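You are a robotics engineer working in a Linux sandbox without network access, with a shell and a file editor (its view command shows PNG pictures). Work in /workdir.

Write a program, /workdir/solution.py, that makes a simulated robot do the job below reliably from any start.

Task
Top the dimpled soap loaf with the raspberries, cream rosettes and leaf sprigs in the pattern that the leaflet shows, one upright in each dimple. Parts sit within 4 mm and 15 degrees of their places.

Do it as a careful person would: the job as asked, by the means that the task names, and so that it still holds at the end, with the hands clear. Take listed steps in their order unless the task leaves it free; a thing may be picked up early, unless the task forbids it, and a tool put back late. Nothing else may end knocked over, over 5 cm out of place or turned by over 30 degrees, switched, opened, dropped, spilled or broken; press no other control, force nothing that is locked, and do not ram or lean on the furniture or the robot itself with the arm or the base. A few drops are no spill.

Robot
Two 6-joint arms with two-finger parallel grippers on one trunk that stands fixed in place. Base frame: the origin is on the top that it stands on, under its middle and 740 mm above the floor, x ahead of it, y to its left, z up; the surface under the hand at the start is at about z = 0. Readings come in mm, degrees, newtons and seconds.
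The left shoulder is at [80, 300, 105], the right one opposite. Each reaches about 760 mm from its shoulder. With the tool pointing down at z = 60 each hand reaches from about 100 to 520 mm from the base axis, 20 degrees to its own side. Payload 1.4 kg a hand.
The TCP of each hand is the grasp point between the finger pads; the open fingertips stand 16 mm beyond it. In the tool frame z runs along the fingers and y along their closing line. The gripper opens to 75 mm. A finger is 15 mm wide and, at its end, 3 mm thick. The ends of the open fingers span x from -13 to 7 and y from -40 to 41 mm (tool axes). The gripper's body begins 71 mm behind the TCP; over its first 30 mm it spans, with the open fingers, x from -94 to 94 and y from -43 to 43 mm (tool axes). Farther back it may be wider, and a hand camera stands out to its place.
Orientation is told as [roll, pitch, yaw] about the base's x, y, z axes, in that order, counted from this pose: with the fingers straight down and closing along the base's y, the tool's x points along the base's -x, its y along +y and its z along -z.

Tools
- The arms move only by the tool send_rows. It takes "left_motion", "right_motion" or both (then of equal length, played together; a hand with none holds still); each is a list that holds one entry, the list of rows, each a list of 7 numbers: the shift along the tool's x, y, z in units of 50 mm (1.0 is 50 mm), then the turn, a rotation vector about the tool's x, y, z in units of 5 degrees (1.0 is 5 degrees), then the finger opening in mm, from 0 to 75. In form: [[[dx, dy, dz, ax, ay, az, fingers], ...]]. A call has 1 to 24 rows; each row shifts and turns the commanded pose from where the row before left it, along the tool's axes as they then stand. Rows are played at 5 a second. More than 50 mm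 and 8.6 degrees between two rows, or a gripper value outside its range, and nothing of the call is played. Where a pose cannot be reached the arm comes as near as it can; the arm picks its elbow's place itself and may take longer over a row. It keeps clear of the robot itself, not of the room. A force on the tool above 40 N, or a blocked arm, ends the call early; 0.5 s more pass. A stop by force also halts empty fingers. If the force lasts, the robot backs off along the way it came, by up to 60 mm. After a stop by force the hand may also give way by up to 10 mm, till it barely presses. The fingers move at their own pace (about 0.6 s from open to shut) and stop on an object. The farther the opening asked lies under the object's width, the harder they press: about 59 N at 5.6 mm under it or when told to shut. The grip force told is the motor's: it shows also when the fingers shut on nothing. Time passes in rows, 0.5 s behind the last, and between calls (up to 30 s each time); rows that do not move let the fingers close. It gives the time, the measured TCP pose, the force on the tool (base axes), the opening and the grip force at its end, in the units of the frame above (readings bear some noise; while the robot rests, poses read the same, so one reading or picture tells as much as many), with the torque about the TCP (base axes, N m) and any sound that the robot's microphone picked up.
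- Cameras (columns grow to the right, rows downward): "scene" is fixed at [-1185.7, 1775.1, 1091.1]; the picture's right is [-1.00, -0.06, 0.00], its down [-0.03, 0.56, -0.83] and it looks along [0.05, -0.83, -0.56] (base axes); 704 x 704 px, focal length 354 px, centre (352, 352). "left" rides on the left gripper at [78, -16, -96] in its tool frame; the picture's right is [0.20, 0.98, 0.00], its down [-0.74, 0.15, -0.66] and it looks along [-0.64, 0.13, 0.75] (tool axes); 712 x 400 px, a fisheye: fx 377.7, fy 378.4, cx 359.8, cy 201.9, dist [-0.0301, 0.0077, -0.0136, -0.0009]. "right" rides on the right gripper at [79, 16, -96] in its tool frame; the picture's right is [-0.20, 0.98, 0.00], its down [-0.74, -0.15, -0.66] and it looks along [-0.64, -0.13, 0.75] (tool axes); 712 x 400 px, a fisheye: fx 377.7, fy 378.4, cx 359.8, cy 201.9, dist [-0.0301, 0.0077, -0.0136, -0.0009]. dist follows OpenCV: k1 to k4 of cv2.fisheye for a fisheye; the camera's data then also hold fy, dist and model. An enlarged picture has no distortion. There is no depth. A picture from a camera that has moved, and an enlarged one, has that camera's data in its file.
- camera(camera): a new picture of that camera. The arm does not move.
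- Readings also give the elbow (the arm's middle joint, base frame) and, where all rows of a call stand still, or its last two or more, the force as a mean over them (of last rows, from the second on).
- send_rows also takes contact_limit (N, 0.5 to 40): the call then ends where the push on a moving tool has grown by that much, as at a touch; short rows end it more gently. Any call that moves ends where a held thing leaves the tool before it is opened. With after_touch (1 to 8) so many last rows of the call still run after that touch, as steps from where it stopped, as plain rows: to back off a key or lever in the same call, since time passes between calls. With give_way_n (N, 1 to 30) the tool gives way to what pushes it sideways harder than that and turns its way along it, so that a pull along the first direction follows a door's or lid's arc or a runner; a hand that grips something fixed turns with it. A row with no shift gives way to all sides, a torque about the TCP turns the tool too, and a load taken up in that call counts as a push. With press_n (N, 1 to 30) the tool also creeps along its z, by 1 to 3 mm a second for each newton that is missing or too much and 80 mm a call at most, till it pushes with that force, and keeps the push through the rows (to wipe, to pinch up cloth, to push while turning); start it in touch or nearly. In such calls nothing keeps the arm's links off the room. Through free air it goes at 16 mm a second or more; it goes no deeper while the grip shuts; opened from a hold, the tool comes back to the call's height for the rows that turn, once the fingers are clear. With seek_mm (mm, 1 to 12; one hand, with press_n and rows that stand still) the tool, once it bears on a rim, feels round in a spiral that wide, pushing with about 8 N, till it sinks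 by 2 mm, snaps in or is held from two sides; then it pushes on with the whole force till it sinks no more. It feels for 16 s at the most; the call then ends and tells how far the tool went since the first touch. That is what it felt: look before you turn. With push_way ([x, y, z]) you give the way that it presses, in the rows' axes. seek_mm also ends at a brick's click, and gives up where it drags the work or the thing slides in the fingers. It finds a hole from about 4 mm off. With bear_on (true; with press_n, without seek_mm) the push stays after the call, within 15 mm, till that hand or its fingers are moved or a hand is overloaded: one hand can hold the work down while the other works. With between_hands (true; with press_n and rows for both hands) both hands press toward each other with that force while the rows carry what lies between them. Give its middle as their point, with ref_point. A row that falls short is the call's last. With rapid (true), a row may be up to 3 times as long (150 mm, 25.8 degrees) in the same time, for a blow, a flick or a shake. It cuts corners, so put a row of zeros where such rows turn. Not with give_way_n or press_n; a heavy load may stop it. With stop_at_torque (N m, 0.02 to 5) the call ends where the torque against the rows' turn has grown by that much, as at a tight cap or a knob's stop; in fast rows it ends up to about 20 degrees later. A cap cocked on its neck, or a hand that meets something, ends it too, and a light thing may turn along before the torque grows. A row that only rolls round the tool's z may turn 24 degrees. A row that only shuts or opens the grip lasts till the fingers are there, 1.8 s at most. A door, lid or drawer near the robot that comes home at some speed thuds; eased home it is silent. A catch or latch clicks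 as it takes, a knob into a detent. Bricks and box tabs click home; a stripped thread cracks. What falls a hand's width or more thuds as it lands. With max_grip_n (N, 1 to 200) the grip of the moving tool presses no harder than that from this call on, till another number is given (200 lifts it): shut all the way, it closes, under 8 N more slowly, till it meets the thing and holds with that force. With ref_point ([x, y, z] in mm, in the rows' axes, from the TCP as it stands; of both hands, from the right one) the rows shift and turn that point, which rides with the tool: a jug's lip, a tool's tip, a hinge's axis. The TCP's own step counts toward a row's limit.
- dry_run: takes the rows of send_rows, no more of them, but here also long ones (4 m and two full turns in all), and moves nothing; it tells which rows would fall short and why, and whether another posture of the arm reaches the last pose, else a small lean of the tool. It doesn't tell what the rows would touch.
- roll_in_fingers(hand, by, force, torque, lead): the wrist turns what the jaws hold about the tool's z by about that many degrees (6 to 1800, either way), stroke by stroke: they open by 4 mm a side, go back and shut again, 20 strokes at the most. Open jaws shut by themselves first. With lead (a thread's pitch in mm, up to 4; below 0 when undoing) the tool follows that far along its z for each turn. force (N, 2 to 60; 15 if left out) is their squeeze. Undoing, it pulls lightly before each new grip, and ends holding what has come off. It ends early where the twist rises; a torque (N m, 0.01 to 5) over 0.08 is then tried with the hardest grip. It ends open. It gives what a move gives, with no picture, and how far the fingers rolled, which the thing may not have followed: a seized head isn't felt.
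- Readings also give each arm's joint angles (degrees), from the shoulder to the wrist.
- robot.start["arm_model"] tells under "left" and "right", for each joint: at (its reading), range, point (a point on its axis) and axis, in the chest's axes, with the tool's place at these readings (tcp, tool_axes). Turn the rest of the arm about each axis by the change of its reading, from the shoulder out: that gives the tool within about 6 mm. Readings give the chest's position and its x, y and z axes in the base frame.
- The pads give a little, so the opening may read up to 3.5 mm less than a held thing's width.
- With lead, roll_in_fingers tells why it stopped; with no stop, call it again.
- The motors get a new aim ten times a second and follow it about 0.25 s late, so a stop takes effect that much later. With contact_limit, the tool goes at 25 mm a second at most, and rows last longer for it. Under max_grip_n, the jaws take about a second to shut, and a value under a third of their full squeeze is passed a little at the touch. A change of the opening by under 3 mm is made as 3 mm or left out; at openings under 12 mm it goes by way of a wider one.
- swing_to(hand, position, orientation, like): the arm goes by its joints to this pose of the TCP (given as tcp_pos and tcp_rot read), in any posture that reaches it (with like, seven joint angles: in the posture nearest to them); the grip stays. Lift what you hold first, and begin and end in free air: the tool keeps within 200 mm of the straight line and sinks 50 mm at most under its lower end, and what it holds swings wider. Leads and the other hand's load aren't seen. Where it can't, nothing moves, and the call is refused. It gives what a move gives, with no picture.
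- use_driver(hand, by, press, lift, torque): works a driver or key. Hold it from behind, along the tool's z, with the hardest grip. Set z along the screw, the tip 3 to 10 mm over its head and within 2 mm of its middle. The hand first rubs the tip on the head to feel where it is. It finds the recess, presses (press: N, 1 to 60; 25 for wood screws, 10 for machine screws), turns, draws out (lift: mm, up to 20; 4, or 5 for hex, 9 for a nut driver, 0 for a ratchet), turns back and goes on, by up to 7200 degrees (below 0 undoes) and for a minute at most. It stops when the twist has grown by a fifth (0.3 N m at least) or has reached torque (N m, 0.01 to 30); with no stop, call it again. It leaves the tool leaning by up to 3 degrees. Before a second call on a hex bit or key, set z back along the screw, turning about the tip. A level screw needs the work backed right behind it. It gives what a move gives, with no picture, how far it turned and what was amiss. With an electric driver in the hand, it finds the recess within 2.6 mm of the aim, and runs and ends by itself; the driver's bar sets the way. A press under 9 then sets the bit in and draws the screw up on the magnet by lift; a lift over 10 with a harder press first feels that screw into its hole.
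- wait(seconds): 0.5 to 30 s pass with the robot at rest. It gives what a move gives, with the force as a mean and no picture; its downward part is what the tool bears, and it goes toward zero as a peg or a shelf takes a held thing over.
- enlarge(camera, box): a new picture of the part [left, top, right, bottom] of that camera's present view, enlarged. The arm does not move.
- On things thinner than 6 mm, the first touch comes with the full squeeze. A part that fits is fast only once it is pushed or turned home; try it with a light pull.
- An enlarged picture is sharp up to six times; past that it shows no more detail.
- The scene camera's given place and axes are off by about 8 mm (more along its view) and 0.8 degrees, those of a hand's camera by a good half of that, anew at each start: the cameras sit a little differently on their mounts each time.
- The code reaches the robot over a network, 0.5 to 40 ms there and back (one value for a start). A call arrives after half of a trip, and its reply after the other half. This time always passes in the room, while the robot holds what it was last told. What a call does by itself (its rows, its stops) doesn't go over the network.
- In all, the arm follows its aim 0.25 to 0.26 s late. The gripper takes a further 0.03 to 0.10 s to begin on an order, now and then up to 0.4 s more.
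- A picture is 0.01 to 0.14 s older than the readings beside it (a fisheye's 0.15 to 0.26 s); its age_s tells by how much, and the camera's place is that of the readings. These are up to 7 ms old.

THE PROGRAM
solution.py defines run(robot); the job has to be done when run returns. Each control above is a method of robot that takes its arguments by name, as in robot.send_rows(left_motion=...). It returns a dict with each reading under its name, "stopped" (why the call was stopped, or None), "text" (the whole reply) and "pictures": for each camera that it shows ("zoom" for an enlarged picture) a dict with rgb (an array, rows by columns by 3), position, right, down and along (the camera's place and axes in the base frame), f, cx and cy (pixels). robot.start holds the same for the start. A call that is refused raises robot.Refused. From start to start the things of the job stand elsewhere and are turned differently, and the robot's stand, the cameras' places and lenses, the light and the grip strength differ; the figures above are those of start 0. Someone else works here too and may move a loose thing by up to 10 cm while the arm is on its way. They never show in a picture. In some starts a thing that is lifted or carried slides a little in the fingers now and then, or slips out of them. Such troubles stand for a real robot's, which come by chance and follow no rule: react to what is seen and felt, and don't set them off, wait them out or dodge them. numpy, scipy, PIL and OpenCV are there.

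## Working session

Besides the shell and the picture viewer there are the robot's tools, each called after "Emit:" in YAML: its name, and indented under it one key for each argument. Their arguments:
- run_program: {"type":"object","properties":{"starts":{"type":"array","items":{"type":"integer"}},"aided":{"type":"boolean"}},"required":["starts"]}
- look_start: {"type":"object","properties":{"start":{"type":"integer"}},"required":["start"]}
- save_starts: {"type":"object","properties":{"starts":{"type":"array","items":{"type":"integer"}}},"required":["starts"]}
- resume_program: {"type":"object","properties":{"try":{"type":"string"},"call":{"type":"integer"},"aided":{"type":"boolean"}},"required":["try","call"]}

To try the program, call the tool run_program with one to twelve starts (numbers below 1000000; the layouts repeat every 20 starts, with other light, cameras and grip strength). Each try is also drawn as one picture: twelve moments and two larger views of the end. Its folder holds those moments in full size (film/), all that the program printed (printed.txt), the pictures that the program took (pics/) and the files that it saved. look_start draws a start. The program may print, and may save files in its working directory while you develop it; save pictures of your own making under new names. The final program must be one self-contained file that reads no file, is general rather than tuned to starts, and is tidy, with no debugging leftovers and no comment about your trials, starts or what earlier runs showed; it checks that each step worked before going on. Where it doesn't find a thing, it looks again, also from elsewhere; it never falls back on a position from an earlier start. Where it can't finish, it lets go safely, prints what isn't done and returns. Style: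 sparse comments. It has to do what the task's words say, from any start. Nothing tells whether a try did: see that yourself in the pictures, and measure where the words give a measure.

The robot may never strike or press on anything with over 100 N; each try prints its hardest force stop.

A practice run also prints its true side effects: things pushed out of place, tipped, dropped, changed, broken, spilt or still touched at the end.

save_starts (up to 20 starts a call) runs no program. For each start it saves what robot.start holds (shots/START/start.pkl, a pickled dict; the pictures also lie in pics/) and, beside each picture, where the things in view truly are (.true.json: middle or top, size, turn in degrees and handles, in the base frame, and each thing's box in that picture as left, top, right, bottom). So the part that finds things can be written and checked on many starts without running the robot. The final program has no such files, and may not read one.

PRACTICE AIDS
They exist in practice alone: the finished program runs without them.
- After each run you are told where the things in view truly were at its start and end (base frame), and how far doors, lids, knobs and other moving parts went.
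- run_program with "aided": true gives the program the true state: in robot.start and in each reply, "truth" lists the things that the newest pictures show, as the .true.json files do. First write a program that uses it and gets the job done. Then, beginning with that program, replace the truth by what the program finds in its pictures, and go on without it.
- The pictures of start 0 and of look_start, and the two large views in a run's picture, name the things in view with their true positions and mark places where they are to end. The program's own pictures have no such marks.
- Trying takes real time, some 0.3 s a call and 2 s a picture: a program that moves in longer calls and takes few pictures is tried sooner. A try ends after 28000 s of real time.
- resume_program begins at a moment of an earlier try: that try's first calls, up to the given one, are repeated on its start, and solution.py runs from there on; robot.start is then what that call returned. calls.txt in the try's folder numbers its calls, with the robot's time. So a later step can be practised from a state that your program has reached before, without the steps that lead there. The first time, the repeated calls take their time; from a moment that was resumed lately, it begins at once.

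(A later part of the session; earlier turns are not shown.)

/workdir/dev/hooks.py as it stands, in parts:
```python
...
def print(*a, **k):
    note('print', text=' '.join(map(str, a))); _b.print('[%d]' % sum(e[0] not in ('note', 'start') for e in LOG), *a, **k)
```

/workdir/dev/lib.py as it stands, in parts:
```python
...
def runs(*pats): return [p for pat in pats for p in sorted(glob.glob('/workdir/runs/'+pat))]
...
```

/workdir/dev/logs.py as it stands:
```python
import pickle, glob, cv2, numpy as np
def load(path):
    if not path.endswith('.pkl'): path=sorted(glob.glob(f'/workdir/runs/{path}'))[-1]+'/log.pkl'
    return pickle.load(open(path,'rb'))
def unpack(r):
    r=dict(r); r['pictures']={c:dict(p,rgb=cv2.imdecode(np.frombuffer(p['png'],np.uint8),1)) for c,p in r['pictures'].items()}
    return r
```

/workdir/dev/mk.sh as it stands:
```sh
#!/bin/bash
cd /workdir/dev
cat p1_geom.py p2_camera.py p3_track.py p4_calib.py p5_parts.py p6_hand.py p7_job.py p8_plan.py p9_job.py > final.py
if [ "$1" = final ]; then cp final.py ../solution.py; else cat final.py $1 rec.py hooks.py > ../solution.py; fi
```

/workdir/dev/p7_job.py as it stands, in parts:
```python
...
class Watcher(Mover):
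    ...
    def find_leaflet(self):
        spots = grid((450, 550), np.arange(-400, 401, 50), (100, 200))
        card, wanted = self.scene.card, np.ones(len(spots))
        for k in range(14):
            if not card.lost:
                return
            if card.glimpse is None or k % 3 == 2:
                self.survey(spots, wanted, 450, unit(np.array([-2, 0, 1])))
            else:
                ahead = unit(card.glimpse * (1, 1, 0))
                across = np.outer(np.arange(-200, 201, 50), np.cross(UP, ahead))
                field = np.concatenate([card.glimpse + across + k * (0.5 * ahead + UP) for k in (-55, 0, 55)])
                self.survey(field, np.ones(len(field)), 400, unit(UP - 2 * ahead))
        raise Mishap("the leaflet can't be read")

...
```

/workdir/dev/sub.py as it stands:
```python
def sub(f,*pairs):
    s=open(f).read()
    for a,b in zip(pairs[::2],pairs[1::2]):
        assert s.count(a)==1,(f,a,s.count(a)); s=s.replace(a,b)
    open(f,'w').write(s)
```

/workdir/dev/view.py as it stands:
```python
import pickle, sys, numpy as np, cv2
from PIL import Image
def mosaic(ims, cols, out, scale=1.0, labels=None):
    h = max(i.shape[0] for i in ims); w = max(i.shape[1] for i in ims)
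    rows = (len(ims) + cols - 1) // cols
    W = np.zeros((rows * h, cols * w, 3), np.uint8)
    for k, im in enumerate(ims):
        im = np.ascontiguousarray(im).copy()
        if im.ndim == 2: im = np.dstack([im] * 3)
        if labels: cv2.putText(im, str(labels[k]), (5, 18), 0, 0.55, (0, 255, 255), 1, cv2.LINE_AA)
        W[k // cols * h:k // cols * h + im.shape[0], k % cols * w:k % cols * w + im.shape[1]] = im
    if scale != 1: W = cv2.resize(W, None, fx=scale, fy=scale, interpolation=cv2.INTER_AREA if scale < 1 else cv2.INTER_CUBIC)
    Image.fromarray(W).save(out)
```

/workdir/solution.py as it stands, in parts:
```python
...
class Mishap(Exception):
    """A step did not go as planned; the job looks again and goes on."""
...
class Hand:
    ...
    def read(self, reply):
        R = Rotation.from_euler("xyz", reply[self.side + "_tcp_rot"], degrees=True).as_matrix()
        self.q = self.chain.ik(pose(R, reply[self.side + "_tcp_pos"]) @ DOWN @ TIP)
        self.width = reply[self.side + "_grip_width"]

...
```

View /workdir/pics/v.png

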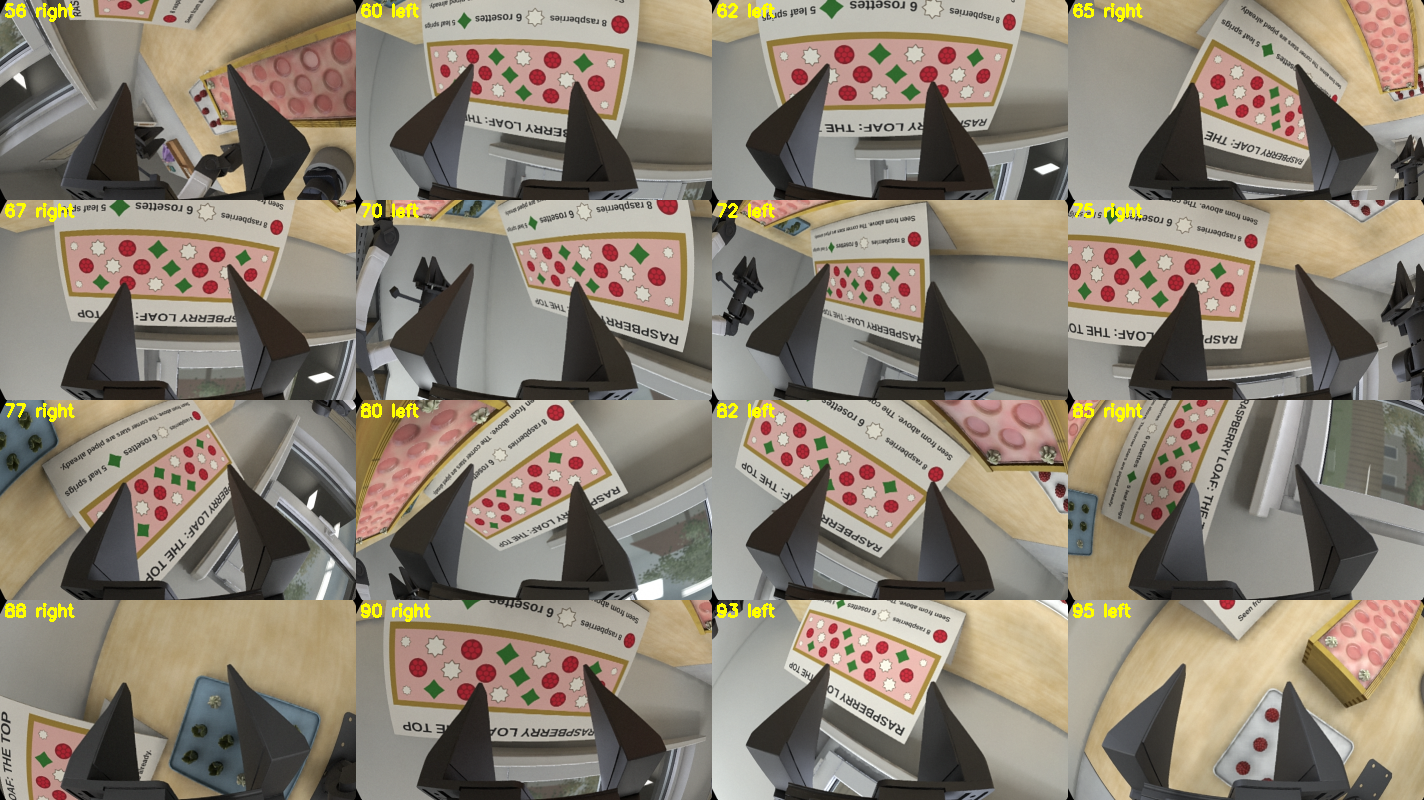

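```bash
cd /workdir/dev; python - <<'E'
from lib import *
out=[]
for path in runs('036*','034*','032*'):
    L=load(path+'/log.pkl')
    out.append((int(path[-3:]),sum(1 for t,kw,r in L if t=='note' and kw=='look' and 'find_leaflet' in r['where'])))
    del L
print(out)
E
grep -n "    def quality" -A14 p7_job.py; grep -n "    def survey" -A48 p7_job.py; grep -n "glimpse" p7_job.py | head
```

```text
[(154, 3), (155, 2), (156, 1), (158, 3), (160, 4), (161, 0), (166, 14), (167, 3), (169, 3), (170, 0), (171, 1), (173, 2), (132, 0), (134, 0), (135, 3), (136, 3), (137, 1), (138, 2), (139, 1), (140, 0), (144, 0), (146, 4), (150, 0), (151, 1), (120, 1), (121, 1), (122, 1), (123, 1), (124, 0), (126, 1), (127, 1), (128, 2), (129, 2), (130, 0), (131, 2), (153, 1)]
102:    def quality(self, camera, free, eyes, spots, face=UP, distance=320):
103-        """How well each spot is seen from each of these camera poses, from 0 to 1."""
104-        V = spots - eyes[:, None, :3, 3]
105-        seen = np.minimum(sample(free, camera.project(V @ eyes[:, :3, :3])) / 25, 1)
106-        steep = np.clip((-unit(V) @ face - 0.45) / 0.4, 0, 1)
107-        near = np.clip(2 - norm(V) / distance, 0, 1)
108-        if not self.scene.loaf.lost:
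109-            for z in (45, RIM_Z):
110-                crossing = spots + V * ((z - spots[:, 2]) / np.minimum(V[..., 2], -1))[..., None]
111-                seen *= (box_gap(apply(inv(self.scene.loaf.T), crossing), OUTER, 100) > 10) | (spots[:, 2] > 40)
112-        return seen * steep * near
113-
114-    def sight(self, hand, picture, landmark):
115-        """Whether the picture shows the landmark where it was or where it has been moved to."""
116-        scene, before, add = self.scene, landmark.T, partial(self.calibration.add, hand, picture, landmark)
177:    def survey(self, spots, wanted, distance=320, face=UP, hands=None, variety=0.5, at=None):
178-        """Takes the picture that shows most of the wanted spots, and lowers the wish for those.
179-
180-        A point to look at is brought into the picture's middle where the arms allow.
181-        """
182-        choices = []
183-        for hand in hands or [h for h in self.hands if h.held is None]:
184-            postures = self.postures[hand] if at is None else np.r_[self.postures[hand], self.facing(hand, at)]
185-            free = cv2.distanceTransform(1 - hand.camera.blind(WIDE), cv2.DIST_L2, 3)
186-            merit = self.quality(hand.camera, free, hand.chain.fk(postures) @ hand.camera.mount, spots, face, distance) @ wanted
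187-            visits = np.exp(-norm(postures[:, None] - self.visited[hand][-20:]) ** 2 / 0.6).sum(1)
188-            merit *= variety ** visits * (1 - 0.04 * norm(postures - hand.angles))
189-            merit[len(self.postures[hand]):] *= 12
190-            choices += [(merit[i], hand, postures[i]) for i in np.argsort(-merit)[:600]]
191-        for _, hand, goal in sorted(choices, key=lambda choice: -choice[0]):
192-            if self.scene.gap(hand, goal, WIDE) > self.margin(hand) + 10 and hand.slack(goal) > 3:
193-                self.employ(hand)
194-                hand.opening = hand.opening if self.rise(hand) else WIDE
195-                way = self.route(hand, goal, 25)
196-                if way:
197-                    break
198-        else:
199-            raise Mishap("there is no place to look from")
200-        self.visited[hand] = np.r_[self.visited[hand], [goal]]
201-        hand.move(*way)
202-        if hand.opening != WIDE:
203-            hand.grip(WIDE)
204-        picture = self.look(hand, at)
205-        wanted *= 1 - 0.85 * self.quality(hand.camera, picture.free(), picture.eye[None], spots, face, distance)[0]
206-        return hand, picture
207-
208-    def table_spots(self, z):
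209-        """Places all over the table, with a weight that is highest ahead of the robot."""
210-        spots = grid(np.arange(60, 661, 50), np.arange(-525, 526, 50), [z])
211-        return spots, np.exp(-((spots[:, 0] - 270) / 280) ** 2 - (spots[:, 1] / 600) ** 2)
212-
213-    def find_loaf(self):
214-        spots, wanted = self.table_spots(SOAP_Z)
215-        wanted *= np.exp(-(spots[:, 1] / 250) ** 2)
216-        for _ in range(12):
217-            if not self.scene.loaf.lost:
218-                return
219-            self.survey(spots, wanted, 380)
220-        raise Mishap("the loaf is not to be seen")
221-
222-    def calibrate(self, hand):
223-        """Looks at the loaf from all sorts of postures."""
224-        for k in range(16):
225-            if hand.sightings >= 8:
132:                if landmark.glimpse is None and np.mean(self.quality(hand.camera, free, picture.eye[None], spots) > 0.1) < 0.2:
160:            stand, scene.pattern, glimpse = read_leaflet(picture)
161:            scene.card.glimpse = scene.card.glimpse if glimpse is None else glimpse
237:            if card.glimpse is None or k % 3 == 2:
240:                ahead = unit(card.glimpse * (1, 1, 0))
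242:                field = np.concatenate([card.glimpse + across + k * (0.5 * ahead + UP) for k in (-55, 0, 55)])
300:                tray.glimpse = np.mean(borne, 0)
361:        for tray in (tray for tray in self.scene.trays if tray.glimpse is not None):
362:            spots, wanted = tray.glimpse + 100 * circle(12), np.ones(12)
364:                if tray.glimpse is not None:
```

```bash
cd /workdir/dev; python - <<'E'
from sub import sub
f='p7_job.py'
sub(f, '''        raise Mishap("the leaflet can't be read")''', '''        if card.lost:
            raise Mishap("the leaflet can't be read")''')
sub(f, '''        raise Mishap("the loaf is not to be seen")''', '''        if self.scene.loaf.lost:
            raise Mishap("the loaf is not to be seen")''')
E
./mk.sh final; cd ..; python -c "
import ast;s=open('solution.py').read();ast.parse(s);print(len(s.splitlines()))"; grep -n "open(\|pickle\|truth\|note(\|imwrite\|sleep" solution.py; grep -n "^import\|^from" solution.py; grep -n "#" solution.py | cut -c1-150; md5sum solution.py; cp solution.py dev/old/final_037.py
```

```text
1880
5:from collections import Counter, namedtuple
6:from contextlib import suppress
7:from functools import partial
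8:from itertools import product
10:import cv2
11:import numpy as np
12:from scipy import ndimage
13:from scipy.optimize import least_squares
14:from scipy.spatial.transform import Rotation
21:# ---------------------------------------------------------------- geometry
164:# ---------------------------------------------------------------- cameras
166:# Cross sections of a finger: z, then x from, x to and y of its inner face and of its outer face.
229:# Weights on a picture's tones: log red, green and blue, and roughness.
269:# ---------------------------------------------------------------- fitting outlines to pictures
375:# ---------------------------------------------------------------- the loaf and the trays
492:# ---------------------------------------------------------------- where the hands truly are
494:# Rows: joint offsets, sag per N m, backlash, and what is left at the fingertips.
573:# ---------------------------------------------------------------- the toppings
577:# Radius against height, and how far a part's outline strays from that at its foot and at its top.
690:# ---------------------------------------------------------------- the leaflet
745:# ---------------------------------------------------------------- moving a hand
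888:# ---------------------------------------------------------------- what stands on the table
1013:# ---------------------------------------------------------------- getting about
1078:# ---------------------------------------------------------------- looking
1381:# ---------------------------------------------------------------- planning
1570:# ---------------------------------------------------------------- the job
1572:# By kind: how far below its seat a part is aimed, what its height, tilt and offset seem to add up to
1573:# once it is seated, and by how much its outline then fits better as standing than as lying.
db177c1e20bef5c550a59a0c057a4b73  solution.py
```

Emit:
run_program:
  starts: [200,201,202,203,204,205,206,207,208,209,210,211]

```text
start 200: the program ran to its end; ended at 910 s after 558 calls; force stops 0; side effects: none; picture: runs/037_start200/film.png
truly, at the start (base frame, mm): dimpled soap loaf middle [247.0, -66.0, 44.0], turned 110.0 degrees; raspberry embed middle [322.0, 190.0, 14.0], turned -65.0 degrees; raspberry embed middle [272.0, 281.0, 14.0], turned 51.0 degrees; raspberry embed middle [272.0, 235.0, 14.0], turned 98.0 degrees; raspberry embed middle [272.0, 189.0, 14.0], turned 145.0 degrees; raspberry embed middle [318.0, 281.0, 14.0], turned -168.0 degrees; raspberry embed middle [318.0, 235.0, 14.0], turned -121.0 degrees; cream rosette middle [223.0, -299.0, 15.0], turned -90.0 degrees; cream rosette middle [223.0, -345.0, 15.0], turned -43.0 degrees; cream rosette middle [223.0, -391.0, 15.0], turned 4.0 degrees; cream rosette middle [269.0, -299.0, 15.0], turned 51.0 degrees; cream rosette middle [269.0, -345.0, 15.0], turned 98.0 degrees; cream rosette middle [269.0, -391.0, 15.0], turned 145.0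 degrees; leaf sprig middle [317.0, -336.0, 17.0], turned -143.0 degrees; leaf sprig middle [351.0, -400.0, 17.0], turned 8.0 degrees; leaf sprig middle [315.0, -391.0, 17.0], turned 4.0 degrees
truly, at the end (base frame, mm): dimpled soap loaf middle [247.0, -66.0, 44.0], turned 110.0 degrees; raspberry embed middle [203.0, 54.0, 83.0], turned -99.0 degrees; raspberry embed middle [245.0, -133.0, 83.0], turned -125.0 degrees; raspberry embed middle [292.0, -183.0, 83.0], turned -13.0 degrees; raspberry embed middle [293.0, -115.0, 83.0], turned 42.0 degrees; raspberry embed middle [261.0, -104.0, 83.0], turned 48.0 degrees; raspberry embed middle [201.0, -15.0, 83.0], turned 52.0 degrees; raspberry embed middle [232.0, -26.0, 83.0], turned 147.0 degrees; raspberry embed middle [249.0, 3.0, 83.0], turned -139.0 degrees; cream rosette middle [235.0, 42.0, 84.0], turned -44.0 degrees; cream rosette middle [218.0, 12.0, 84.0], turned 42.0 degrees; cream rosette middle [215.0, -56.0, 84.0], turned 77.0 degrees; cream rosette middle [279.0, -77.0, 84.0], turned 98.0 degrees; cream rosette middle [277.0, -144.0, 84.0], turned 154.0 degrees; cream rosette middle [258.0, -174.0, 84.0], turned -155.0 degrees; leaf sprig middle [186.0, 23.0, 86.0], turned -94.0 degrees

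start 201: the program ran to its end; ended at 1021 s after 586 calls; force stops 0; side effects: none; picture: runs/037_start201/film.png
truly, at the start (base frame, mm): dimpled soap loaf middle [226.0, -19.0, 44.0], turned -139.0 degrees; raspberry embed middle [226.0, 331.0, 14.0], turned -90.0 degrees; raspberry embed middle [226.0, 285.0, 14.0], turned -43.0 degrees; raspberry embed middle [226.0, 239.0, 14.0], turned 4.0 degrees; raspberry embed middle [272.0, 331.0, 14.0], turned 51.0 degrees; raspberry embed middle [272.0, 285.0, 14.0], turned 98.0 degrees; raspberry embed middle [272.0, 239.0, 14.0], turned 145.0 degrees; raspberry embed middle [318.0, 331.0, 14.0], turned -168.0 degrees; raspberry embed middle [318.0, 285.0, 14.0], turned -121.0 degrees; cream rosette middle [223.0, -249.0, 15.0], turned -90.0 degrees; cream rosette middle [223.0, -295.0, 15.0], turned -43.0 degrees; cream rosette middle [223.0, -341.0, 15.0], turned 4.0 degrees; cream rosette middle [269.0, -249.0, 15.0], turned 51.0 degrees; cream rosette middle [269.0, -295.0, 15.0], turned 98.0 degrees; cream rosette middle [363.0, -356.0, 15.0], turned -58.0 degrees; leaf sprig middle [315.0, -249.0, 17.0], turned -90.0 degrees
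truly, at the end (base frame, mm): dimpled soap loaf middle [226.0, -19.0, 44.0], turned -139.0 degrees; raspberry embed middle [196.0, -80.0, 83.0], turned 178.0 degrees; raspberry embed middle [129.0, -100.0, 83.0], turned -133.0 degrees; raspberry embed middle [160.0, -39.0, 83.0], turned -46.0 degrees; raspberry embed middle [290.0, 3.0, 83.0], turned -28.0 degrees; raspberry embed middle [192.0, -46.0, 83.0], turned 56.0 degrees; raspberry embed middle [257.0, 9.0, 83.0], turned 101.0 degrees; raspberry embed middle [320.0, 63.0, 83.0], turned 144.0 degrees; raspberry embed middle [255.0, 44.0, 83.0], turned -165.0 degrees; cream rosette middle [324.0, 28.0, 84.0], turned -168.0 degrees; cream rosette middle [289.0, 34.0, 84.0], turned 36.0 degrees; cream rosette middle [224.0, 14.0, 84.0], turned 154.0 degrees; cream rosette middle [162.0, -75.0, 84.0], turned 106.0 degrees; cream rosette middle [128.0, -68.0, 84.0], turned -177.0 degrees; cream rosette middle [228.0, -53.0, 84.0], turned 108.0 degrees; leaf sprig middle [227.0, -19.0, 86.0], turned -39.0 degrees
a raspberry doesn't look as expected

start 202: the program ran to its end; ended at 2605 s after 1240 calls; force stops 2, the hardest at 42 N; side effects: none; picture: runs/037_start202/film.png
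truly, at the start (base frame, mm): dimpled soap loaf middle [199.0, 92.0, 44.0], turned 84.0 degrees; raspberry embed middle [176.0, 431.0, 14.0], turned -90.0 degrees; raspberry embed middle [176.0, 385.0, 14.0], turned -43.0 degrees; raspberry embed middle [176.0, 339.0, 14.0], turned 4.0 degrees; raspberry embed middle [222.0, 431.0, 14.0], turned 51.0 degrees; raspberry embed middle [222.0, 385.0, 14.0], turned 98.0 degrees; raspberry embed middle [222.0, 339.0, 14.0], turned 145.0 degrees; raspberry embed middle [268.0, 431.0, 14.0], turned -168.0 degrees; raspberry embed middle [276.0, 333.0, 14.0], turned -150.0 degrees; cream rosette middle [302.0, -254.0, 15.0], turned -165.0 degrees; cream rosette middle [219.0, -149.0, 15.0], turned 51.0 degrees; cream rosette middle [219.0, -195.0, 15.0], turned 98.0 degrees; cream rosette middle [219.0, -241.0, 15.0], turned 145.0 degrees; leaf sprig middle [265.0, -149.0, 17.0], turned -90.0 degrees; leaf sprig middle [265.0, -241.0, 17.0], turned 4.0 degrees; leaf sprig middle [311.0, -149.0, 17.0], turned 51.0 degrees
truly, at the end (base frame, mm): dimpled soap loaf middle [199.0, 92.0, 44.0], turned 84.0 degrees; raspberry embed middle [219.0, 26.0, 83.0], turned 173.0 degrees; raspberry embed middle [187.0, -33.0, 83.0], turned 178.0 degrees; raspberry embed middle [203.0, 135.0, 83.0], turned -106.0 degrees; raspberry embed middle [231.0, 152.0, 83.0], turned -32.0 degrees; raspberry embed middle [195.0, 51.0, 83.0], turned -6.0 degrees; raspberry embed middle [165.0, 32.0, 83.0], turned 89.0 degrees; cream rosette middle [237.0, 193.0, 84.0], turned -63.0 degrees; cream rosette middle [191.0, 7.0, 84.0], turned -39.0 degrees; cream rosette middle [222.0, -71.0, 92.0], turned 53.0 degrees; cream rosette middle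 [174.0, 116.0, 84.0], turned 93.0 degrees; cream rosette middle [223.0, 68.0, 84.0], turned 156.0 degrees; leaf sprig middle [201.0, 91.0, 86.0], turned -76.0 degrees; leaf sprig middle [229.0, 111.0, 86.0], turned 16.0 degrees; leaf sprig middle [215.0, -16.0, 86.0], turned 7.0 degrees; leaf sprig middle [170.0, 74.0, 86.0], turned -125.0 degrees
a raspberry doesn't look as expected
the right hand was stopped: stopped in row 17 (right hand): the held thing left the tool; the commanded pose is now the measured one
a cream rosette doesn't look as expected
the left hand was stopped: stopped in row 9 (left hand): the force on the tool passed its limit at 42 N (the readings are from after the stop); the commanded pose is now the measured one
the fingers missed a cream rosette
the fingers missed a cream rosette
a cream rosette doesn't look as expected
the left hand was stopped: stopped in row 9 (left hand): the force on the tool passed its limit at 41 N (the readings are from after the stop); the commanded pose is now the measured one
the fingers missed a cream rosette
no part can be brought to its dimple
no part can be brought to its dimple
no part can be brought to its dimple
Not topped: dimples 1

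start 203: the program ran to its end; ended at 935 s after 559 calls; force stops 0; side effects: none; picture: runs/037_start203/film.png
truly, at the start (base frame, mm): dimpled soap loaf middle [312.0, 91.0, 44.0], turned -79.0 degrees; raspberry embed middle [271.0, 428.0, 14.0], turned -90.0 degrees; raspberry embed middle [271.0, 382.0, 14.0], turned -43.0 degrees; raspberry embed middle [272.0, 336.0, 14.0], turned 4.0 degrees; raspberry embed middle [317.0, 428.0, 14.0], turned 51.0 degrees; raspberry embed middle [360.0, 372.0, 14.0], turned -37.0 degrees; raspberry embed middle [318.0, 336.0, 14.0], turned 145.0 degrees; raspberry embed middle [363.0, 428.0, 14.0], turned -168.0 degrees; raspberry embed middle [357.0, 330.0, 14.0], turned 5.0 degrees; cream rosette middle [273.0, -149.0, 15.0], turned -90.0 degrees; cream rosette middle [273.0, -195.0, 15.0], turned -43.0 degrees; cream rosette middle [273.0, -241.0, 15.0], turned 4.0 degrees; cream rosette middle [319.0, -149.0, 15.0], turned 51.0 degrees; cream rosette middle [319.0, -195.0, 15.0], turned 98.0 degrees; cream rosette middle [319.0, -241.0, 15.0], turned 145.0 degrees; leaf sprig middle [365.0, -149.0, 17.0], turned -90.0 degrees
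truly, at the end (base frame, mm): dimpled soap loaf middle [312.0, 91.0, 44.0], turned -79.0 degrees; raspberry embed middle [349.0, 35.0, 83.0], turned -144.0 degrees; raspberry embed middle [297.0, 25.0, 83.0], turned -74.0 degrees; raspberry embed middle [337.0, -31.0, 83.0], turned -56.0 degrees; raspberry embed middle [304.0, 134.0, 83.0], turned -13.0 degrees; raspberry embed middle [326.0, 158.0, 83.0], turned -45.0 degrees; raspberry embed middle [319.0, 49.0, 83.0], turned 103.0 degrees; raspberry embed middle [289.0, 215.0, 83.0], turned 149.0 degrees; raspberry embed middle [275.0, 147.0, 83.0], turned -26.0 degrees; cream rosette middle [319.0, 198.0, 84.0], turned -45.0 degrees; cream rosette middle [297.0, 173.0, 84.0], turned -8.0 degrees; cream rosette middle [281.0, 105.0, 84.0], turned 29.0 degrees; cream rosette middle [305.0, -18.0, 84.0], turned 61.0 degrees; cream rosette middle [328.0, 7.0, 84.0], turned 125.0 degrees; cream rosette middle [343.0, 75.0, 84.0], turned 161.0 degrees; leaf sprig middle [312.0, 92.0, 86.0], turned -51.0 degrees
a raspberry doesn't look as expected

start 204: the program ran to its end; ended at 902 s after 543 calls; force stops 0; side effects: none; picture: runs/037_start204/film.png
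truly, at the start (base frame, mm): dimpled soap loaf middle [269.0, 40.0, 44.0], turned -110.0 degrees; raspberry embed middle [222.0, 379.0, 14.0], turned -88.0 degrees; raspberry embed middle [320.0, 285.0, 14.0], turned -170.0 degrees; raspberry embed middle [225.0, 287.0, 14.0], turned 6.0 degrees; raspberry embed middle [268.0, 380.0, 14.0], turned 53.0 degrees; raspberry embed middle [269.0, 334.0, 14.0], turned 100.0 degrees; raspberry embed middle [271.0, 288.0, 14.0], turned 147.0 degrees; raspberry embed middle [314.0, 382.0, 14.0], turned -166.0 degrees; raspberry embed middle [315.0, 336.0, 14.0], turned -119.0 degrees; cream rosette middle [223.0, -199.0, 15.0], turned -90.0 degrees; cream rosette middle [223.0, -245.0, 15.0], turned -43.0 degrees; cream rosette middle [223.0, -291.0, 15.0], turned 4.0 degrees; cream rosette middle [269.0, -199.0, 15.0], turned 51.0 degrees; cream rosette middle [269.0, -245.0, 15.0], turned 98.0 degrees; cream rosette middle [269.0, -291.0, 15.0], turned 145.0 degrees; leaf sprig middle [355.0, -283.0, 17.0], turned 10.0 degrees
truly, at the end (base frame, mm): dimpled soap loaf middle [269.0, 40.0, 44.0], turned -110.0 degrees; raspberry embed middle [272.0, -28.0, 83.0], turned -170.0 degrees; raspberry embed middle [265.0, 109.0, 83.0], turned 167.0 degrees; raspberry embed middle [227.0, -78.0, 83.0], turned -70.0 degrees; raspberry embed middle [284.0, 80.0, 83.0], turned -22.0 degrees; raspberry embed middle [255.0, 1.0, 83.0], turned 28.0 degrees; raspberry embed middle [312.0, 158.0, 83.0], turned 150.0 degrees; raspberry embed middle [315.0, 90.0, 83.0], turned -141.0 degrees; cream rosette middle [298.0, 118.0, 84.0], turned 65.0 degrees; cream rosette middle [331.0, 130.0, 84.0], turned -73.0 degrees; cream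 rosette middle [207.0, -49.0, 84.0], turned 33.0 degrees; cream rosette middle [240.0, -40.0, 84.0], turned 130.0 degrees; cream rosette middle [287.0, 10.0, 84.0], turned 149.0 degrees; leaf sprig middle [270.0, 39.0, 86.0], turned 52.0 degrees; leaf sprig middle [303.0, 49.0, 86.0], turned -33.0 degrees; leaf sprig middle [280.0, 147.0, 86.0], turned 112.0 degrees

start 205: the program ran to its end; ended at 929 s after 568 calls; force stops 0; side effects: none; picture: runs/037_start205/film.png
truly, at the start (base frame, mm): dimpled soap loaf middle [312.0, -119.0, 44.0], turned 154.0 degrees; raspberry embed middle [132.0, 111.0, 14.0], turned 143.0 degrees; raspberry embed middle [165.0, 78.0, 14.0], turned -170.0 degrees; raspberry embed middle [207.0, 118.0, 14.0], turned -159.0 degrees; raspberry embed middle [166.0, 162.0, 14.0], turned -67.0 degrees; cream rosette middle [472.0, -294.0, 15.0], turned -47.0 degrees; cream rosette middle [504.0, -328.0, 15.0], turned 0.0 degrees; cream rosette middle [535.0, -361.0, 15.0], turned 47.0 degrees; cream rosette middle [506.0, -263.0, 15.0], turned 94.0 degrees; cream rosette middle [537.0, -296.0, 15.0], turned 141.0 degrees; cream rosette middle [569.0, -330.0, 15.0], turned -172.0 degrees; leaf sprig middle [540.0, -231.0, 17.0], turned -47.0 degrees; leaf sprig middle [571.0, -265.0, 17.0], turned 0.0 degrees; leaf sprig middle [619.0, -283.0, 17.0], turned -43.0 degrees; leaf sprig middle [574.0, -200.0, 17.0], turned 94.0 degrees; leaf sprig middle [605.0, -234.0, 17.0], turned 141.0 degrees
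truly, at the end (base frame, mm): dimpled soap loaf middle [312.0, -119.0, 44.0], turned 154.0 degrees; raspberry embed middle [348.0, -136.0, 83.0], turned -47.0 degrees; raspberry embed middle [381.0, -121.0, 83.0], turned -46.0 degrees; raspberry embed middle [243.0, -116.0, 83.0], turned 21.0 degrees; raspberry embed middle [427.0, -173.0, 83.0], turned -3.0 degrees; raspberry embed middle [275.0, -99.0, 83.0], turned 110.0 degrees; raspberry embed middle [267.0, -67.0, 83.0], turned -143.0 degrees; raspberry embed middle [197.0, -62.0, 83.0], turned -179.0 degrees; raspberry embed middle [357.0, -169.0, 83.0], turned -98.0 degrees; cream rosette middle [230.0, -48.0, 84.0], turned 8.0 degrees; cream rosette middle [237.0, -83.0, 84.0], turned 60.0 degrees; cream rosette middle [388.0, -156.0, 84.0], turned 63.0 degrees; cream rosette middle [281.0, -133.0, 84.0], turned 123.0 degrees; cream rosette middle [343.0, -103.0, 84.0], turned -175.0 degrees; cream rosette middle [395.0, -188.0, 84.0], turned -137.0 degrees; leaf sprig middle [207.0, -98.0, 86.0], turned -33.0 degrees

start 206: the program ran to its end; ended at 970 s after 568 calls; force stops 0; side effects: none; picture: runs/037_start206/film.png
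truly, at the start (base frame, mm): dimpled soap loaf middle [198.0, -15.0, 44.0], turned -103.0 degrees; raspberry embed middle [222.0, 331.0, 14.0], turned 51.0 degrees; raspberry embed middle [279.0, 238.0, 14.0], turned 80.0 degrees; raspberry embed middle [222.0, 239.0, 14.0], turned 145.0 degrees; raspberry embed middle [268.0, 331.0, 14.0], turned -168.0 degrees; raspberry embed middle [268.0, 285.0, 14.0], turned -121.0 degrees; cream rosette middle [173.0, -249.0, 15.0], turned -90.0 degrees; cream rosette middle [173.0, -295.0, 15.0], turned -43.0 degrees; cream rosette middle [304.0, -346.0, 15.0], turned -43.0 degrees; cream rosette middle [219.0, -249.0, 15.0], turned 51.0 degrees; cream rosette middle [219.0, -295.0, 15.0], turned 98.0 degrees; cream rosette middle [219.0, -341.0, 15.0], turned 145.0 degrees; leaf sprig middle [265.0, -249.0, 17.0], turned -90.0 degrees; leaf sprig middle [265.0, -295.0, 17.0], turned -43.0 degrees; leaf sprig middle [174.0, -341.0, 17.0], turned -129.0 degrees; leaf sprig middle [311.0, -249.0, 17.0], turned 51.0 degrees
truly, at the end (base frame, mm): dimpled soap loaf middle [198.0, -15.0, 44.0], turned -103.0 degrees; raspberry embed middle [160.0, -70.0, 83.0], turned -123.0 degrees; raspberry embed middle [172.0, -137.0, 83.0], turned -37.0 degrees; raspberry embed middle [210.0, -82.0, 83.0], turned -17.0 degrees; raspberry embed middle [240.0, 40.0, 83.0], turned 69.0 degrees; raspberry embed middle [189.0, -55.0, 83.0], turned 74.0 degrees; raspberry embed middle [187.0, 52.0, 83.0], turned 131.0 degrees; raspberry embed middle [208.0, 28.0, 83.0], turned -174.0 degrees; cream rosette middle [180.0, -98.0, 84.0], turned -50.0 degrees; cream rosette middle [148.0, -111.0, 84.0], turned 108.0 degrees; cream rosette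 middle [220.0, -42.0, 84.0], turned 56.0 degrees; cream rosette middle [218.0, 66.0, 84.0], turned -173.0 degrees; cream rosette middle [177.0, 11.0, 84.0], turned -57.0 degrees; leaf sprig middle [167.0, -27.0, 86.0], turned 11.0 degrees; leaf sprig middle [200.0, -124.0, 86.0], turned -44.0 degrees; leaf sprig middle [199.0, -15.0, 86.0], turned 74.0 degrees

start 207: the program ran to its end; ended at 947 s after 551 calls; force stops 0; side effects: none; picture: runs/037_start207/film.png
truly, at the start (base frame, mm): dimpled soap loaf middle [184.0, 39.0, 44.0], turned -71.0 degrees; raspberry embed middle [225.0, 375.0, 14.0], turned 55.0 degrees; raspberry embed middle [228.0, 329.0, 14.0], turned 102.0 degrees; raspberry embed middle [231.0, 284.0, 14.0], turned 149.0 degrees; raspberry embed middle [271.0, 378.0, 14.0], turned -164.0 degrees; raspberry embed middle [279.0, 299.0, 14.0], turned -145.0 degrees; cream rosette middle [173.0, -199.0, 15.0], turned -90.0 degrees; cream rosette middle [173.0, -245.0, 15.0], turned -43.0 degrees; cream rosette middle [173.0, -291.0, 15.0], turned 4.0 degrees; cream rosette middle [219.0, -199.0, 15.0], turned 51.0 degrees; cream rosette middle [219.0, -245.0, 15.0], turned 98.0 degrees; cream rosette middle [219.0, -291.0, 15.0], turned 145.0 degrees; leaf sprig middle [265.0, -199.0, 17.0], turned -90.0 degrees; leaf sprig middle [265.0, -245.0, 17.0], turned -43.0 degrees; leaf sprig middle [265.0, -291.0, 17.0], turned 4.0 degrees; leaf sprig middle [304.0, -192.0, 17.0], turned 3.0 degrees
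truly, at the end (base frame, mm): dimpled soap loaf middle [184.0, 39.0, 44.0], turned -71.0 degrees; raspberry embed middle [141.0, 159.0, 83.0], turned -141.0 degrees; raspberry embed middle [225.0, -79.0, 83.0], turned -155.0 degrees; raspberry embed middle [179.0, -30.0, 83.0], turned 15.0 degrees; raspberry embed middle [138.0, 91.0, 83.0], turned -93.0 degrees; raspberry embed middle [229.0, -12.0, 83.0], turned 64.0 degrees; raspberry embed middle [198.0, 0.0, 83.0], turned 88.0 degrees; raspberry embed middle [190.0, 107.0, 83.0], turned 176.0 degrees; raspberry embed middle [171.0, 77.0, 83.0], turned 148.0 degrees; cream rosette middle [174.0, 146.0, 84.0], turned -29.0 degrees; cream rosette middle [193.0, -69.0, 84.0], turned -1.0 degrees; cream rosette middle [156.0, 118.0, 84.0], turned 117.0 degrees; cream rosette middle [212.0, -41.0, 84.0], turned 86.0 degrees; cream rosette middle [216.0, 28.0, 84.0], turned 137.0 degrees; cream rosette middle [152.0, 49.0, 84.0], turned -43.0 degrees; leaf sprig middle [185.0, 39.0, 86.0], turned -38.0 degrees

start 208: the program ran to its end; ended at 932 s after 563 calls; force stops 0; side effects: none; picture: runs/037_start208/film.png
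truly, at the start (base frame, mm): dimpled soap loaf middle [225.0, -100.0, 44.0], turned -103.0 degrees; raspberry embed middle [261.0, 230.0, 14.0], turned 54.0 degrees; raspberry embed middle [263.0, 184.0, 14.0], turned 101.0 degrees; raspberry embed middle [266.0, 138.0, 14.0], turned 148.0 degrees; raspberry embed middle [307.0, 233.0, 14.0], turned -165.0 degrees; raspberry embed middle [309.0, 187.0, 14.0], turned -118.0 degrees; cream rosette middle [226.0, -337.0, 15.0], turned -90.0 degrees; cream rosette middle [226.0, -383.0, 15.0], turned -43.0 degrees; cream rosette middle [226.0, -429.0, 15.0], turned 4.0 degrees; cream rosette middle [272.0, -338.0, 15.0], turned 51.0 degrees; cream rosette middle [272.0, -384.0, 15.0], turned 98.0 degrees; cream rosette middle [272.0, -430.0, 15.0], turned 145.0 degrees; leaf sprig middle [318.0, -338.0, 17.0], turned -90.0 degrees; leaf sprig middle [318.0, -384.0, 17.0], turned -43.0 degrees; leaf sprig middle [318.0, -430.0, 17.0], turned 4.0 degrees; leaf sprig middle [361.0, -433.0, 17.0], turned 67.0 degrees
truly, at the end (base frame, mm): dimpled soap loaf middle [225.0, -100.0, 44.0], turned -103.0 degrees; raspberry embed middle [185.0, -154.0, 83.0], turned -111.0 degrees; raspberry embed middle [238.0, -168.0, 83.0], turned -99.0 degrees; raspberry embed middle [197.0, -221.0, 83.0], turned -36.0 degrees; raspberry embed middle [216.0, -141.0, 83.0], turned -4.0 degrees; raspberry embed middle [234.0, -59.0, 83.0], turned 66.0 degrees; raspberry embed middle [266.0, -45.0, 83.0], turned 123.0 degrees; raspberry embed middle [213.0, -32.0, 83.0], turned 173.0 degrees; raspberry embed middle [254.0, 22.0, 83.0], turned -149.0 degrees; cream rosette middle [275.0, -5.0, 84.0], turned -26.0 degrees; cream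 rosette middle [245.0, -19.0, 84.0], turned 74.0 degrees; cream rosette middle [247.0, -128.0, 84.0], turned 41.0 degrees; cream rosette middle [204.0, -74.0, 84.0], turned 90.0 degrees; cream rosette middle [207.0, -181.0, 84.0], turned 158.0 degrees; cream rosette middle [174.0, -196.0, 84.0], turned -177.0 degrees; leaf sprig middle [223.0, 8.0, 86.0], turned 87.0 degrees

start 209: the program ran to its end; ended at 973 s after 633 calls; force stops 0; side effects: none; picture: runs/037_start209/film.png
truly, at the start (base frame, mm): dimpled soap loaf middle [331.0, 53.0, 44.0], turned -88.0 degrees; raspberry embed middle [270.0, 352.0, 14.0], turned 139.0 degrees; raspberry embed middle [371.0, 286.0, 14.0], turned 70.0 degrees; raspberry embed middle [271.0, 290.0, 14.0], turned 5.0 degrees; raspberry embed middle [315.0, 383.0, 14.0], turned 52.0 degrees; raspberry embed middle [316.0, 337.0, 14.0], turned 99.0 degrees; raspberry embed middle [317.0, 291.0, 14.0], turned 146.0 degrees; raspberry embed middle [361.0, 384.0, 14.0], turned -167.0 degrees; raspberry embed middle [362.0, 338.0, 14.0], turned -120.0 degrees; cream rosette middle [273.0, -199.0, 15.0], turned -90.0 degrees; cream rosette middle [273.0, -245.0, 15.0], turned -43.0 degrees; cream rosette middle [273.0, -291.0, 15.0], turned 4.0 degrees; cream rosette middle [319.0, -199.0, 15.0], turned 51.0 degrees; cream rosette middle [319.0, -245.0, 15.0], turned 98.0 degrees; cream rosette middle [319.0, -291.0, 15.0], turned 145.0 degrees; leaf sprig middle [365.0, -199.0, 17.0], turned -90.0 degrees
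truly, at the end (base frame, mm): dimpled soap loaf middle [331.0, 53.0, 44.0], turned -88.0 degrees; raspberry embed middle [305.0, -12.0, 83.0], turned 113.0 degrees; raspberry embed middle [355.0, 118.0, 83.0], turned 56.0 degrees; raspberry embed middle [329.0, 96.0, 83.0], turned -4.0 degrees; raspberry embed middle [332.0, 12.0, 83.0], turned 26.0 degrees; raspberry embed middle [360.0, -9.0, 83.0], turned 118.0 degrees; raspberry embed middle [326.0, 181.0, 83.0], turned 154.0 degrees; raspberry embed middle [300.0, 116.0, 83.0], turned -148.0 degrees; cream rosette middle [354.0, 160.0, 84.0], turned -40.0 degrees; cream rosette middle [303.0, 72.0, 84.0], turned -42.0 degrees; cream rosette middle [327.0, 136.0, 84.0], turned 20.0 degrees; cream rosette middle [307.0, -52.0, 84.0], turned 51.0 degrees; cream rosette middle [333.0, -32.0, 84.0], turned 135.0 degrees; cream rosette middle [358.0, 33.0, 84.0], turned 167.0 degrees; leaf sprig middle [332.0, 53.0, 86.0], turned -58.0 degrees; leaf sprig middle [357.0, 74.0, 86.0], turned 3.0 degrees

start 210: the program ran to its end; ended at 1053 s after 618 calls; force stops 0; side effects: none; picture: runs/037_start210/film.png
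truly, at the start (base frame, mm): dimpled soap loaf middle [237.0, -13.0, 44.0], turned -101.0 degrees; raspberry embed middle [236.0, 329.0, 14.0], turned -94.0 degrees; raspberry embed middle [233.0, 283.0, 14.0], turned -47.0 degrees; raspberry embed middle [282.0, 326.0, 14.0], turned 47.0 degrees; raspberry embed middle [279.0, 280.0, 14.0], turned 94.0 degrees; raspberry embed middle [276.0, 234.0, 14.0], turned 141.0 degrees; raspberry embed middle [328.0, 322.0, 14.0], turned -172.0 degrees; raspberry embed middle [332.0, 256.0, 14.0], turned 172.0 degrees; cream rosette middle [223.0, -249.0, 15.0], turned -90.0 degrees; cream rosette middle [223.0, -295.0, 15.0], turned -43.0 degrees; cream rosette middle [223.0, -341.0, 15.0], turned 4.0 degrees; cream rosette middle [269.0, -249.0, 15.0], turned 51.0 degrees; cream rosette middle [269.0, -295.0, 15.0], turned 98.0 degrees; cream rosette middle [269.0, -341.0, 15.0], turned 145.0 degrees; leaf sprig middle [315.0, -249.0, 17.0], turned -90.0 degrees; leaf sprig middle [315.0, -295.0, 17.0], turned -43.0 degrees
truly, at the end (base frame, mm): dimpled soap loaf middle [153.0, -13.0, 44.0], turned -102.0 degrees; raspberry embed middle [115.0, -68.0, 83.0], turned -93.0 degrees; raspberry embed middle [126.0, -135.0, 83.0], turned -146.0 degrees; raspberry embed middle [165.0, -79.0, 83.0], turned -32.0 degrees; raspberry embed middle [164.0, 27.0, 83.0], turned -31.0 degrees; raspberry embed middle [144.0, -53.0, 83.0], turned 22.0 degrees; raspberry embed middle [141.0, 54.0, 83.0], turned 115.0 degrees; raspberry embed middle [194.0, 43.0, 83.0], turned 171.0 degrees; raspberry embed middle [182.0, 109.0, 83.0], turned 124.0 degrees; cream rosette middle [132.0, 13.0, 84.0], turned 31.0 degrees; cream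 rosette middle [202.0, 83.0, 84.0], turned -3.0 degrees; cream rosette middle [171.0, 68.0, 84.0], turned 85.0 degrees; cream rosette middle [135.0, -95.0, 84.0], turned 103.0 degrees; cream rosette middle [175.0, -40.0, 84.0], turned 89.0 degrees; leaf sprig middle [154.0, -12.0, 86.0], turned -63.0 degrees; leaf sprig middle [151.0, 95.0, 86.0], turned 74.0 degrees
the right hand was stopped: stopped in row 3 (right hand): the held thing left the tool; the commanded pose is now the measured one
a leaf sprig has slid and needs a new grip

start 211: the program ran to its end; ended at 974 s after 568 calls; force stops 0; side effects: none; picture: runs/037_start211/film.png
truly, at the start (base frame, mm): dimpled soap loaf middle [230.0, -17.0, 44.0], turned -49.0 degrees; raspberry embed middle [219.0, 323.0, 14.0], turned -89.0 degrees; raspberry embed middle [220.0, 277.0, 14.0], turned -42.0 degrees; raspberry embed middle [265.0, 324.0, 14.0], turned 52.0 degrees; raspberry embed middle [323.0, 228.0, 14.0], turned -132.0 degrees; raspberry embed middle [267.0, 232.0, 14.0], turned 146.0 degrees; raspberry embed middle [311.0, 325.0, 14.0], turned -167.0 degrees; raspberry embed middle [312.0, 279.0, 14.0], turned -120.0 degrees; cream rosette middle [223.0, -295.0, 15.0], turned -43.0 degrees; cream rosette middle [223.0, -341.0, 15.0], turned 4.0 degrees; cream rosette middle [269.0, -249.0, 15.0], turned 51.0 degrees; cream rosette middle [311.0, -254.0, 15.0], turned -24.0 degrees; cream rosette middle [269.0, -341.0, 15.0], turned 145.0 degrees; leaf sprig middle [355.0, -355.0, 17.0], turned -119.0 degrees; leaf sprig middle [315.0, -295.0, 17.0], turned -43.0 degrees; leaf sprig middle [315.0, -341.0, 17.0], turned 4.0 degrees
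truly, at the end (base frame, mm): dimpled soap loaf middle [230.0, -17.0, 44.0], turned -49.0 degrees; raspberry embed middle [312.0, -112.0, 83.0], turned -171.0 degrees; raspberry embed middle [257.0, -48.0, 83.0], turned -38.0 degrees; raspberry embed middle [291.0, -46.0, 83.0], turned 45.0 degrees; raspberry embed middle [209.0, 49.0, 83.0], turned 130.0 degrees; raspberry embed middle [169.0, 14.0, 83.0], turned 54.0 degrees; raspberry embed middle [148.0, 77.0, 83.0], turned 179.0 degrees; cream rosette middle [181.0, 79.0, 84.0], turned 8.0 degrees; cream rosette middle [175.0, 45.0, 84.0], turned 104.0 degrees; cream rosette middle [285.0, -80.0, 84.0], turned 81.0 degrees; cream rosette middle [264.0, -15.0, 84.0], turned -150.0 degrees; leaf sprig middle [230.0, -17.0, 86.0], turned -38.0 degrees; leaf sprig middle [142.0, 45.0, 86.0], turned 7.0 degrees; leaf sprig middle [237.0, 17.0, 86.0], turned 72.0 degrees; leaf sprig middle [320.0, -78.0, 86.0], turned 98.0 degrees; rosette tray middle [292.0, -295.0, 6.0], turned -90.0 degrees
a leaf sprig doesn't look as expected
```

```bash
cd /workdir/dev; cat v1.py | head -30; python v1.py va 037_start200 037_start201 037_start203 037_start204 037_start205 037_start206; python v1.py vb 037_start207 037_start208 037_start209 037_start210 037_start211
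```

```text
"""end state from a try's own last pictures: a row of 19 crops a view. v1.py OUT RUN..."""
from lib import *
from view import mosaic
import sys,json
from PIL import Image
S=build(); N=64
def tail(path):
    calls=[l.split()[-1] for l in open(path+'/calls.txt') if l[0].isdigit()]
    files=sorted(glob.glob(path+'/pics/*.png'),key=lambda f:int(os.path.basename(f).split('_')[0]))
    return [f for f in files if 'scene' not in f][-14:]
def fitted(f):
    d=json.load(open(f[:-3]+'json')); d['rgb']=np.array(Image.open(f).convert('RGB'))
    eye=S.pose(S.Rotation.from_matrix(np.c_[d['right'],d['down'],d['along']]).as_matrix(),d['position'])
    s=1 if 'left' in f else -1
    R=np.array([[0.2*s,0.98,0],[-0.74,0.15*s,-0.66],[-0.64,0.13*s,0.75]]).T
    hand=eye@S.inv(S.pose(S.Rotation.from_matrix(R).as_matrix(),(78,-16*s,-112)))
    cam=S.Camera(d,hand); p=S.Picture(cam,d['rgb'],75,hand); cam.cast+=S.white_balance(p); p=S.Picture(cam,d['rgb'],75,hand)
    loaf=S.Loaf(); free=p.free()
    for g in loaf.guesses(p,free):
        fit=S.fit_outline([(p,free,S.partial(loaf.outline,p))],g,p.hand,np.repeat((20,0.06),3),(14,10,8,6,4,3,2.5,2))
        if fit.share(fit.group==0,12)>0.45 and fit.share(fit.group==1)>0.55:
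            T=fit.T if fit.T[1,0]>-0.05 else fit.T@S.turn(2,np.pi)
            return p,d['rgb'],T,free
def crop(p,rgb,X):
    e=p.eye[:3,3]; a=S.unit(X-e); r=S.unit(np.cross(a,S.UP)); u=np.cross(r,a)
    g=np.linspace(-19,19,N); P=X+g[None,:,None]*r-g[:,None,None]*u
    return S.sample(rgb,p.project(P))
rows=[]
for path in runs(*sys.argv[2:]):
    V=[]
```

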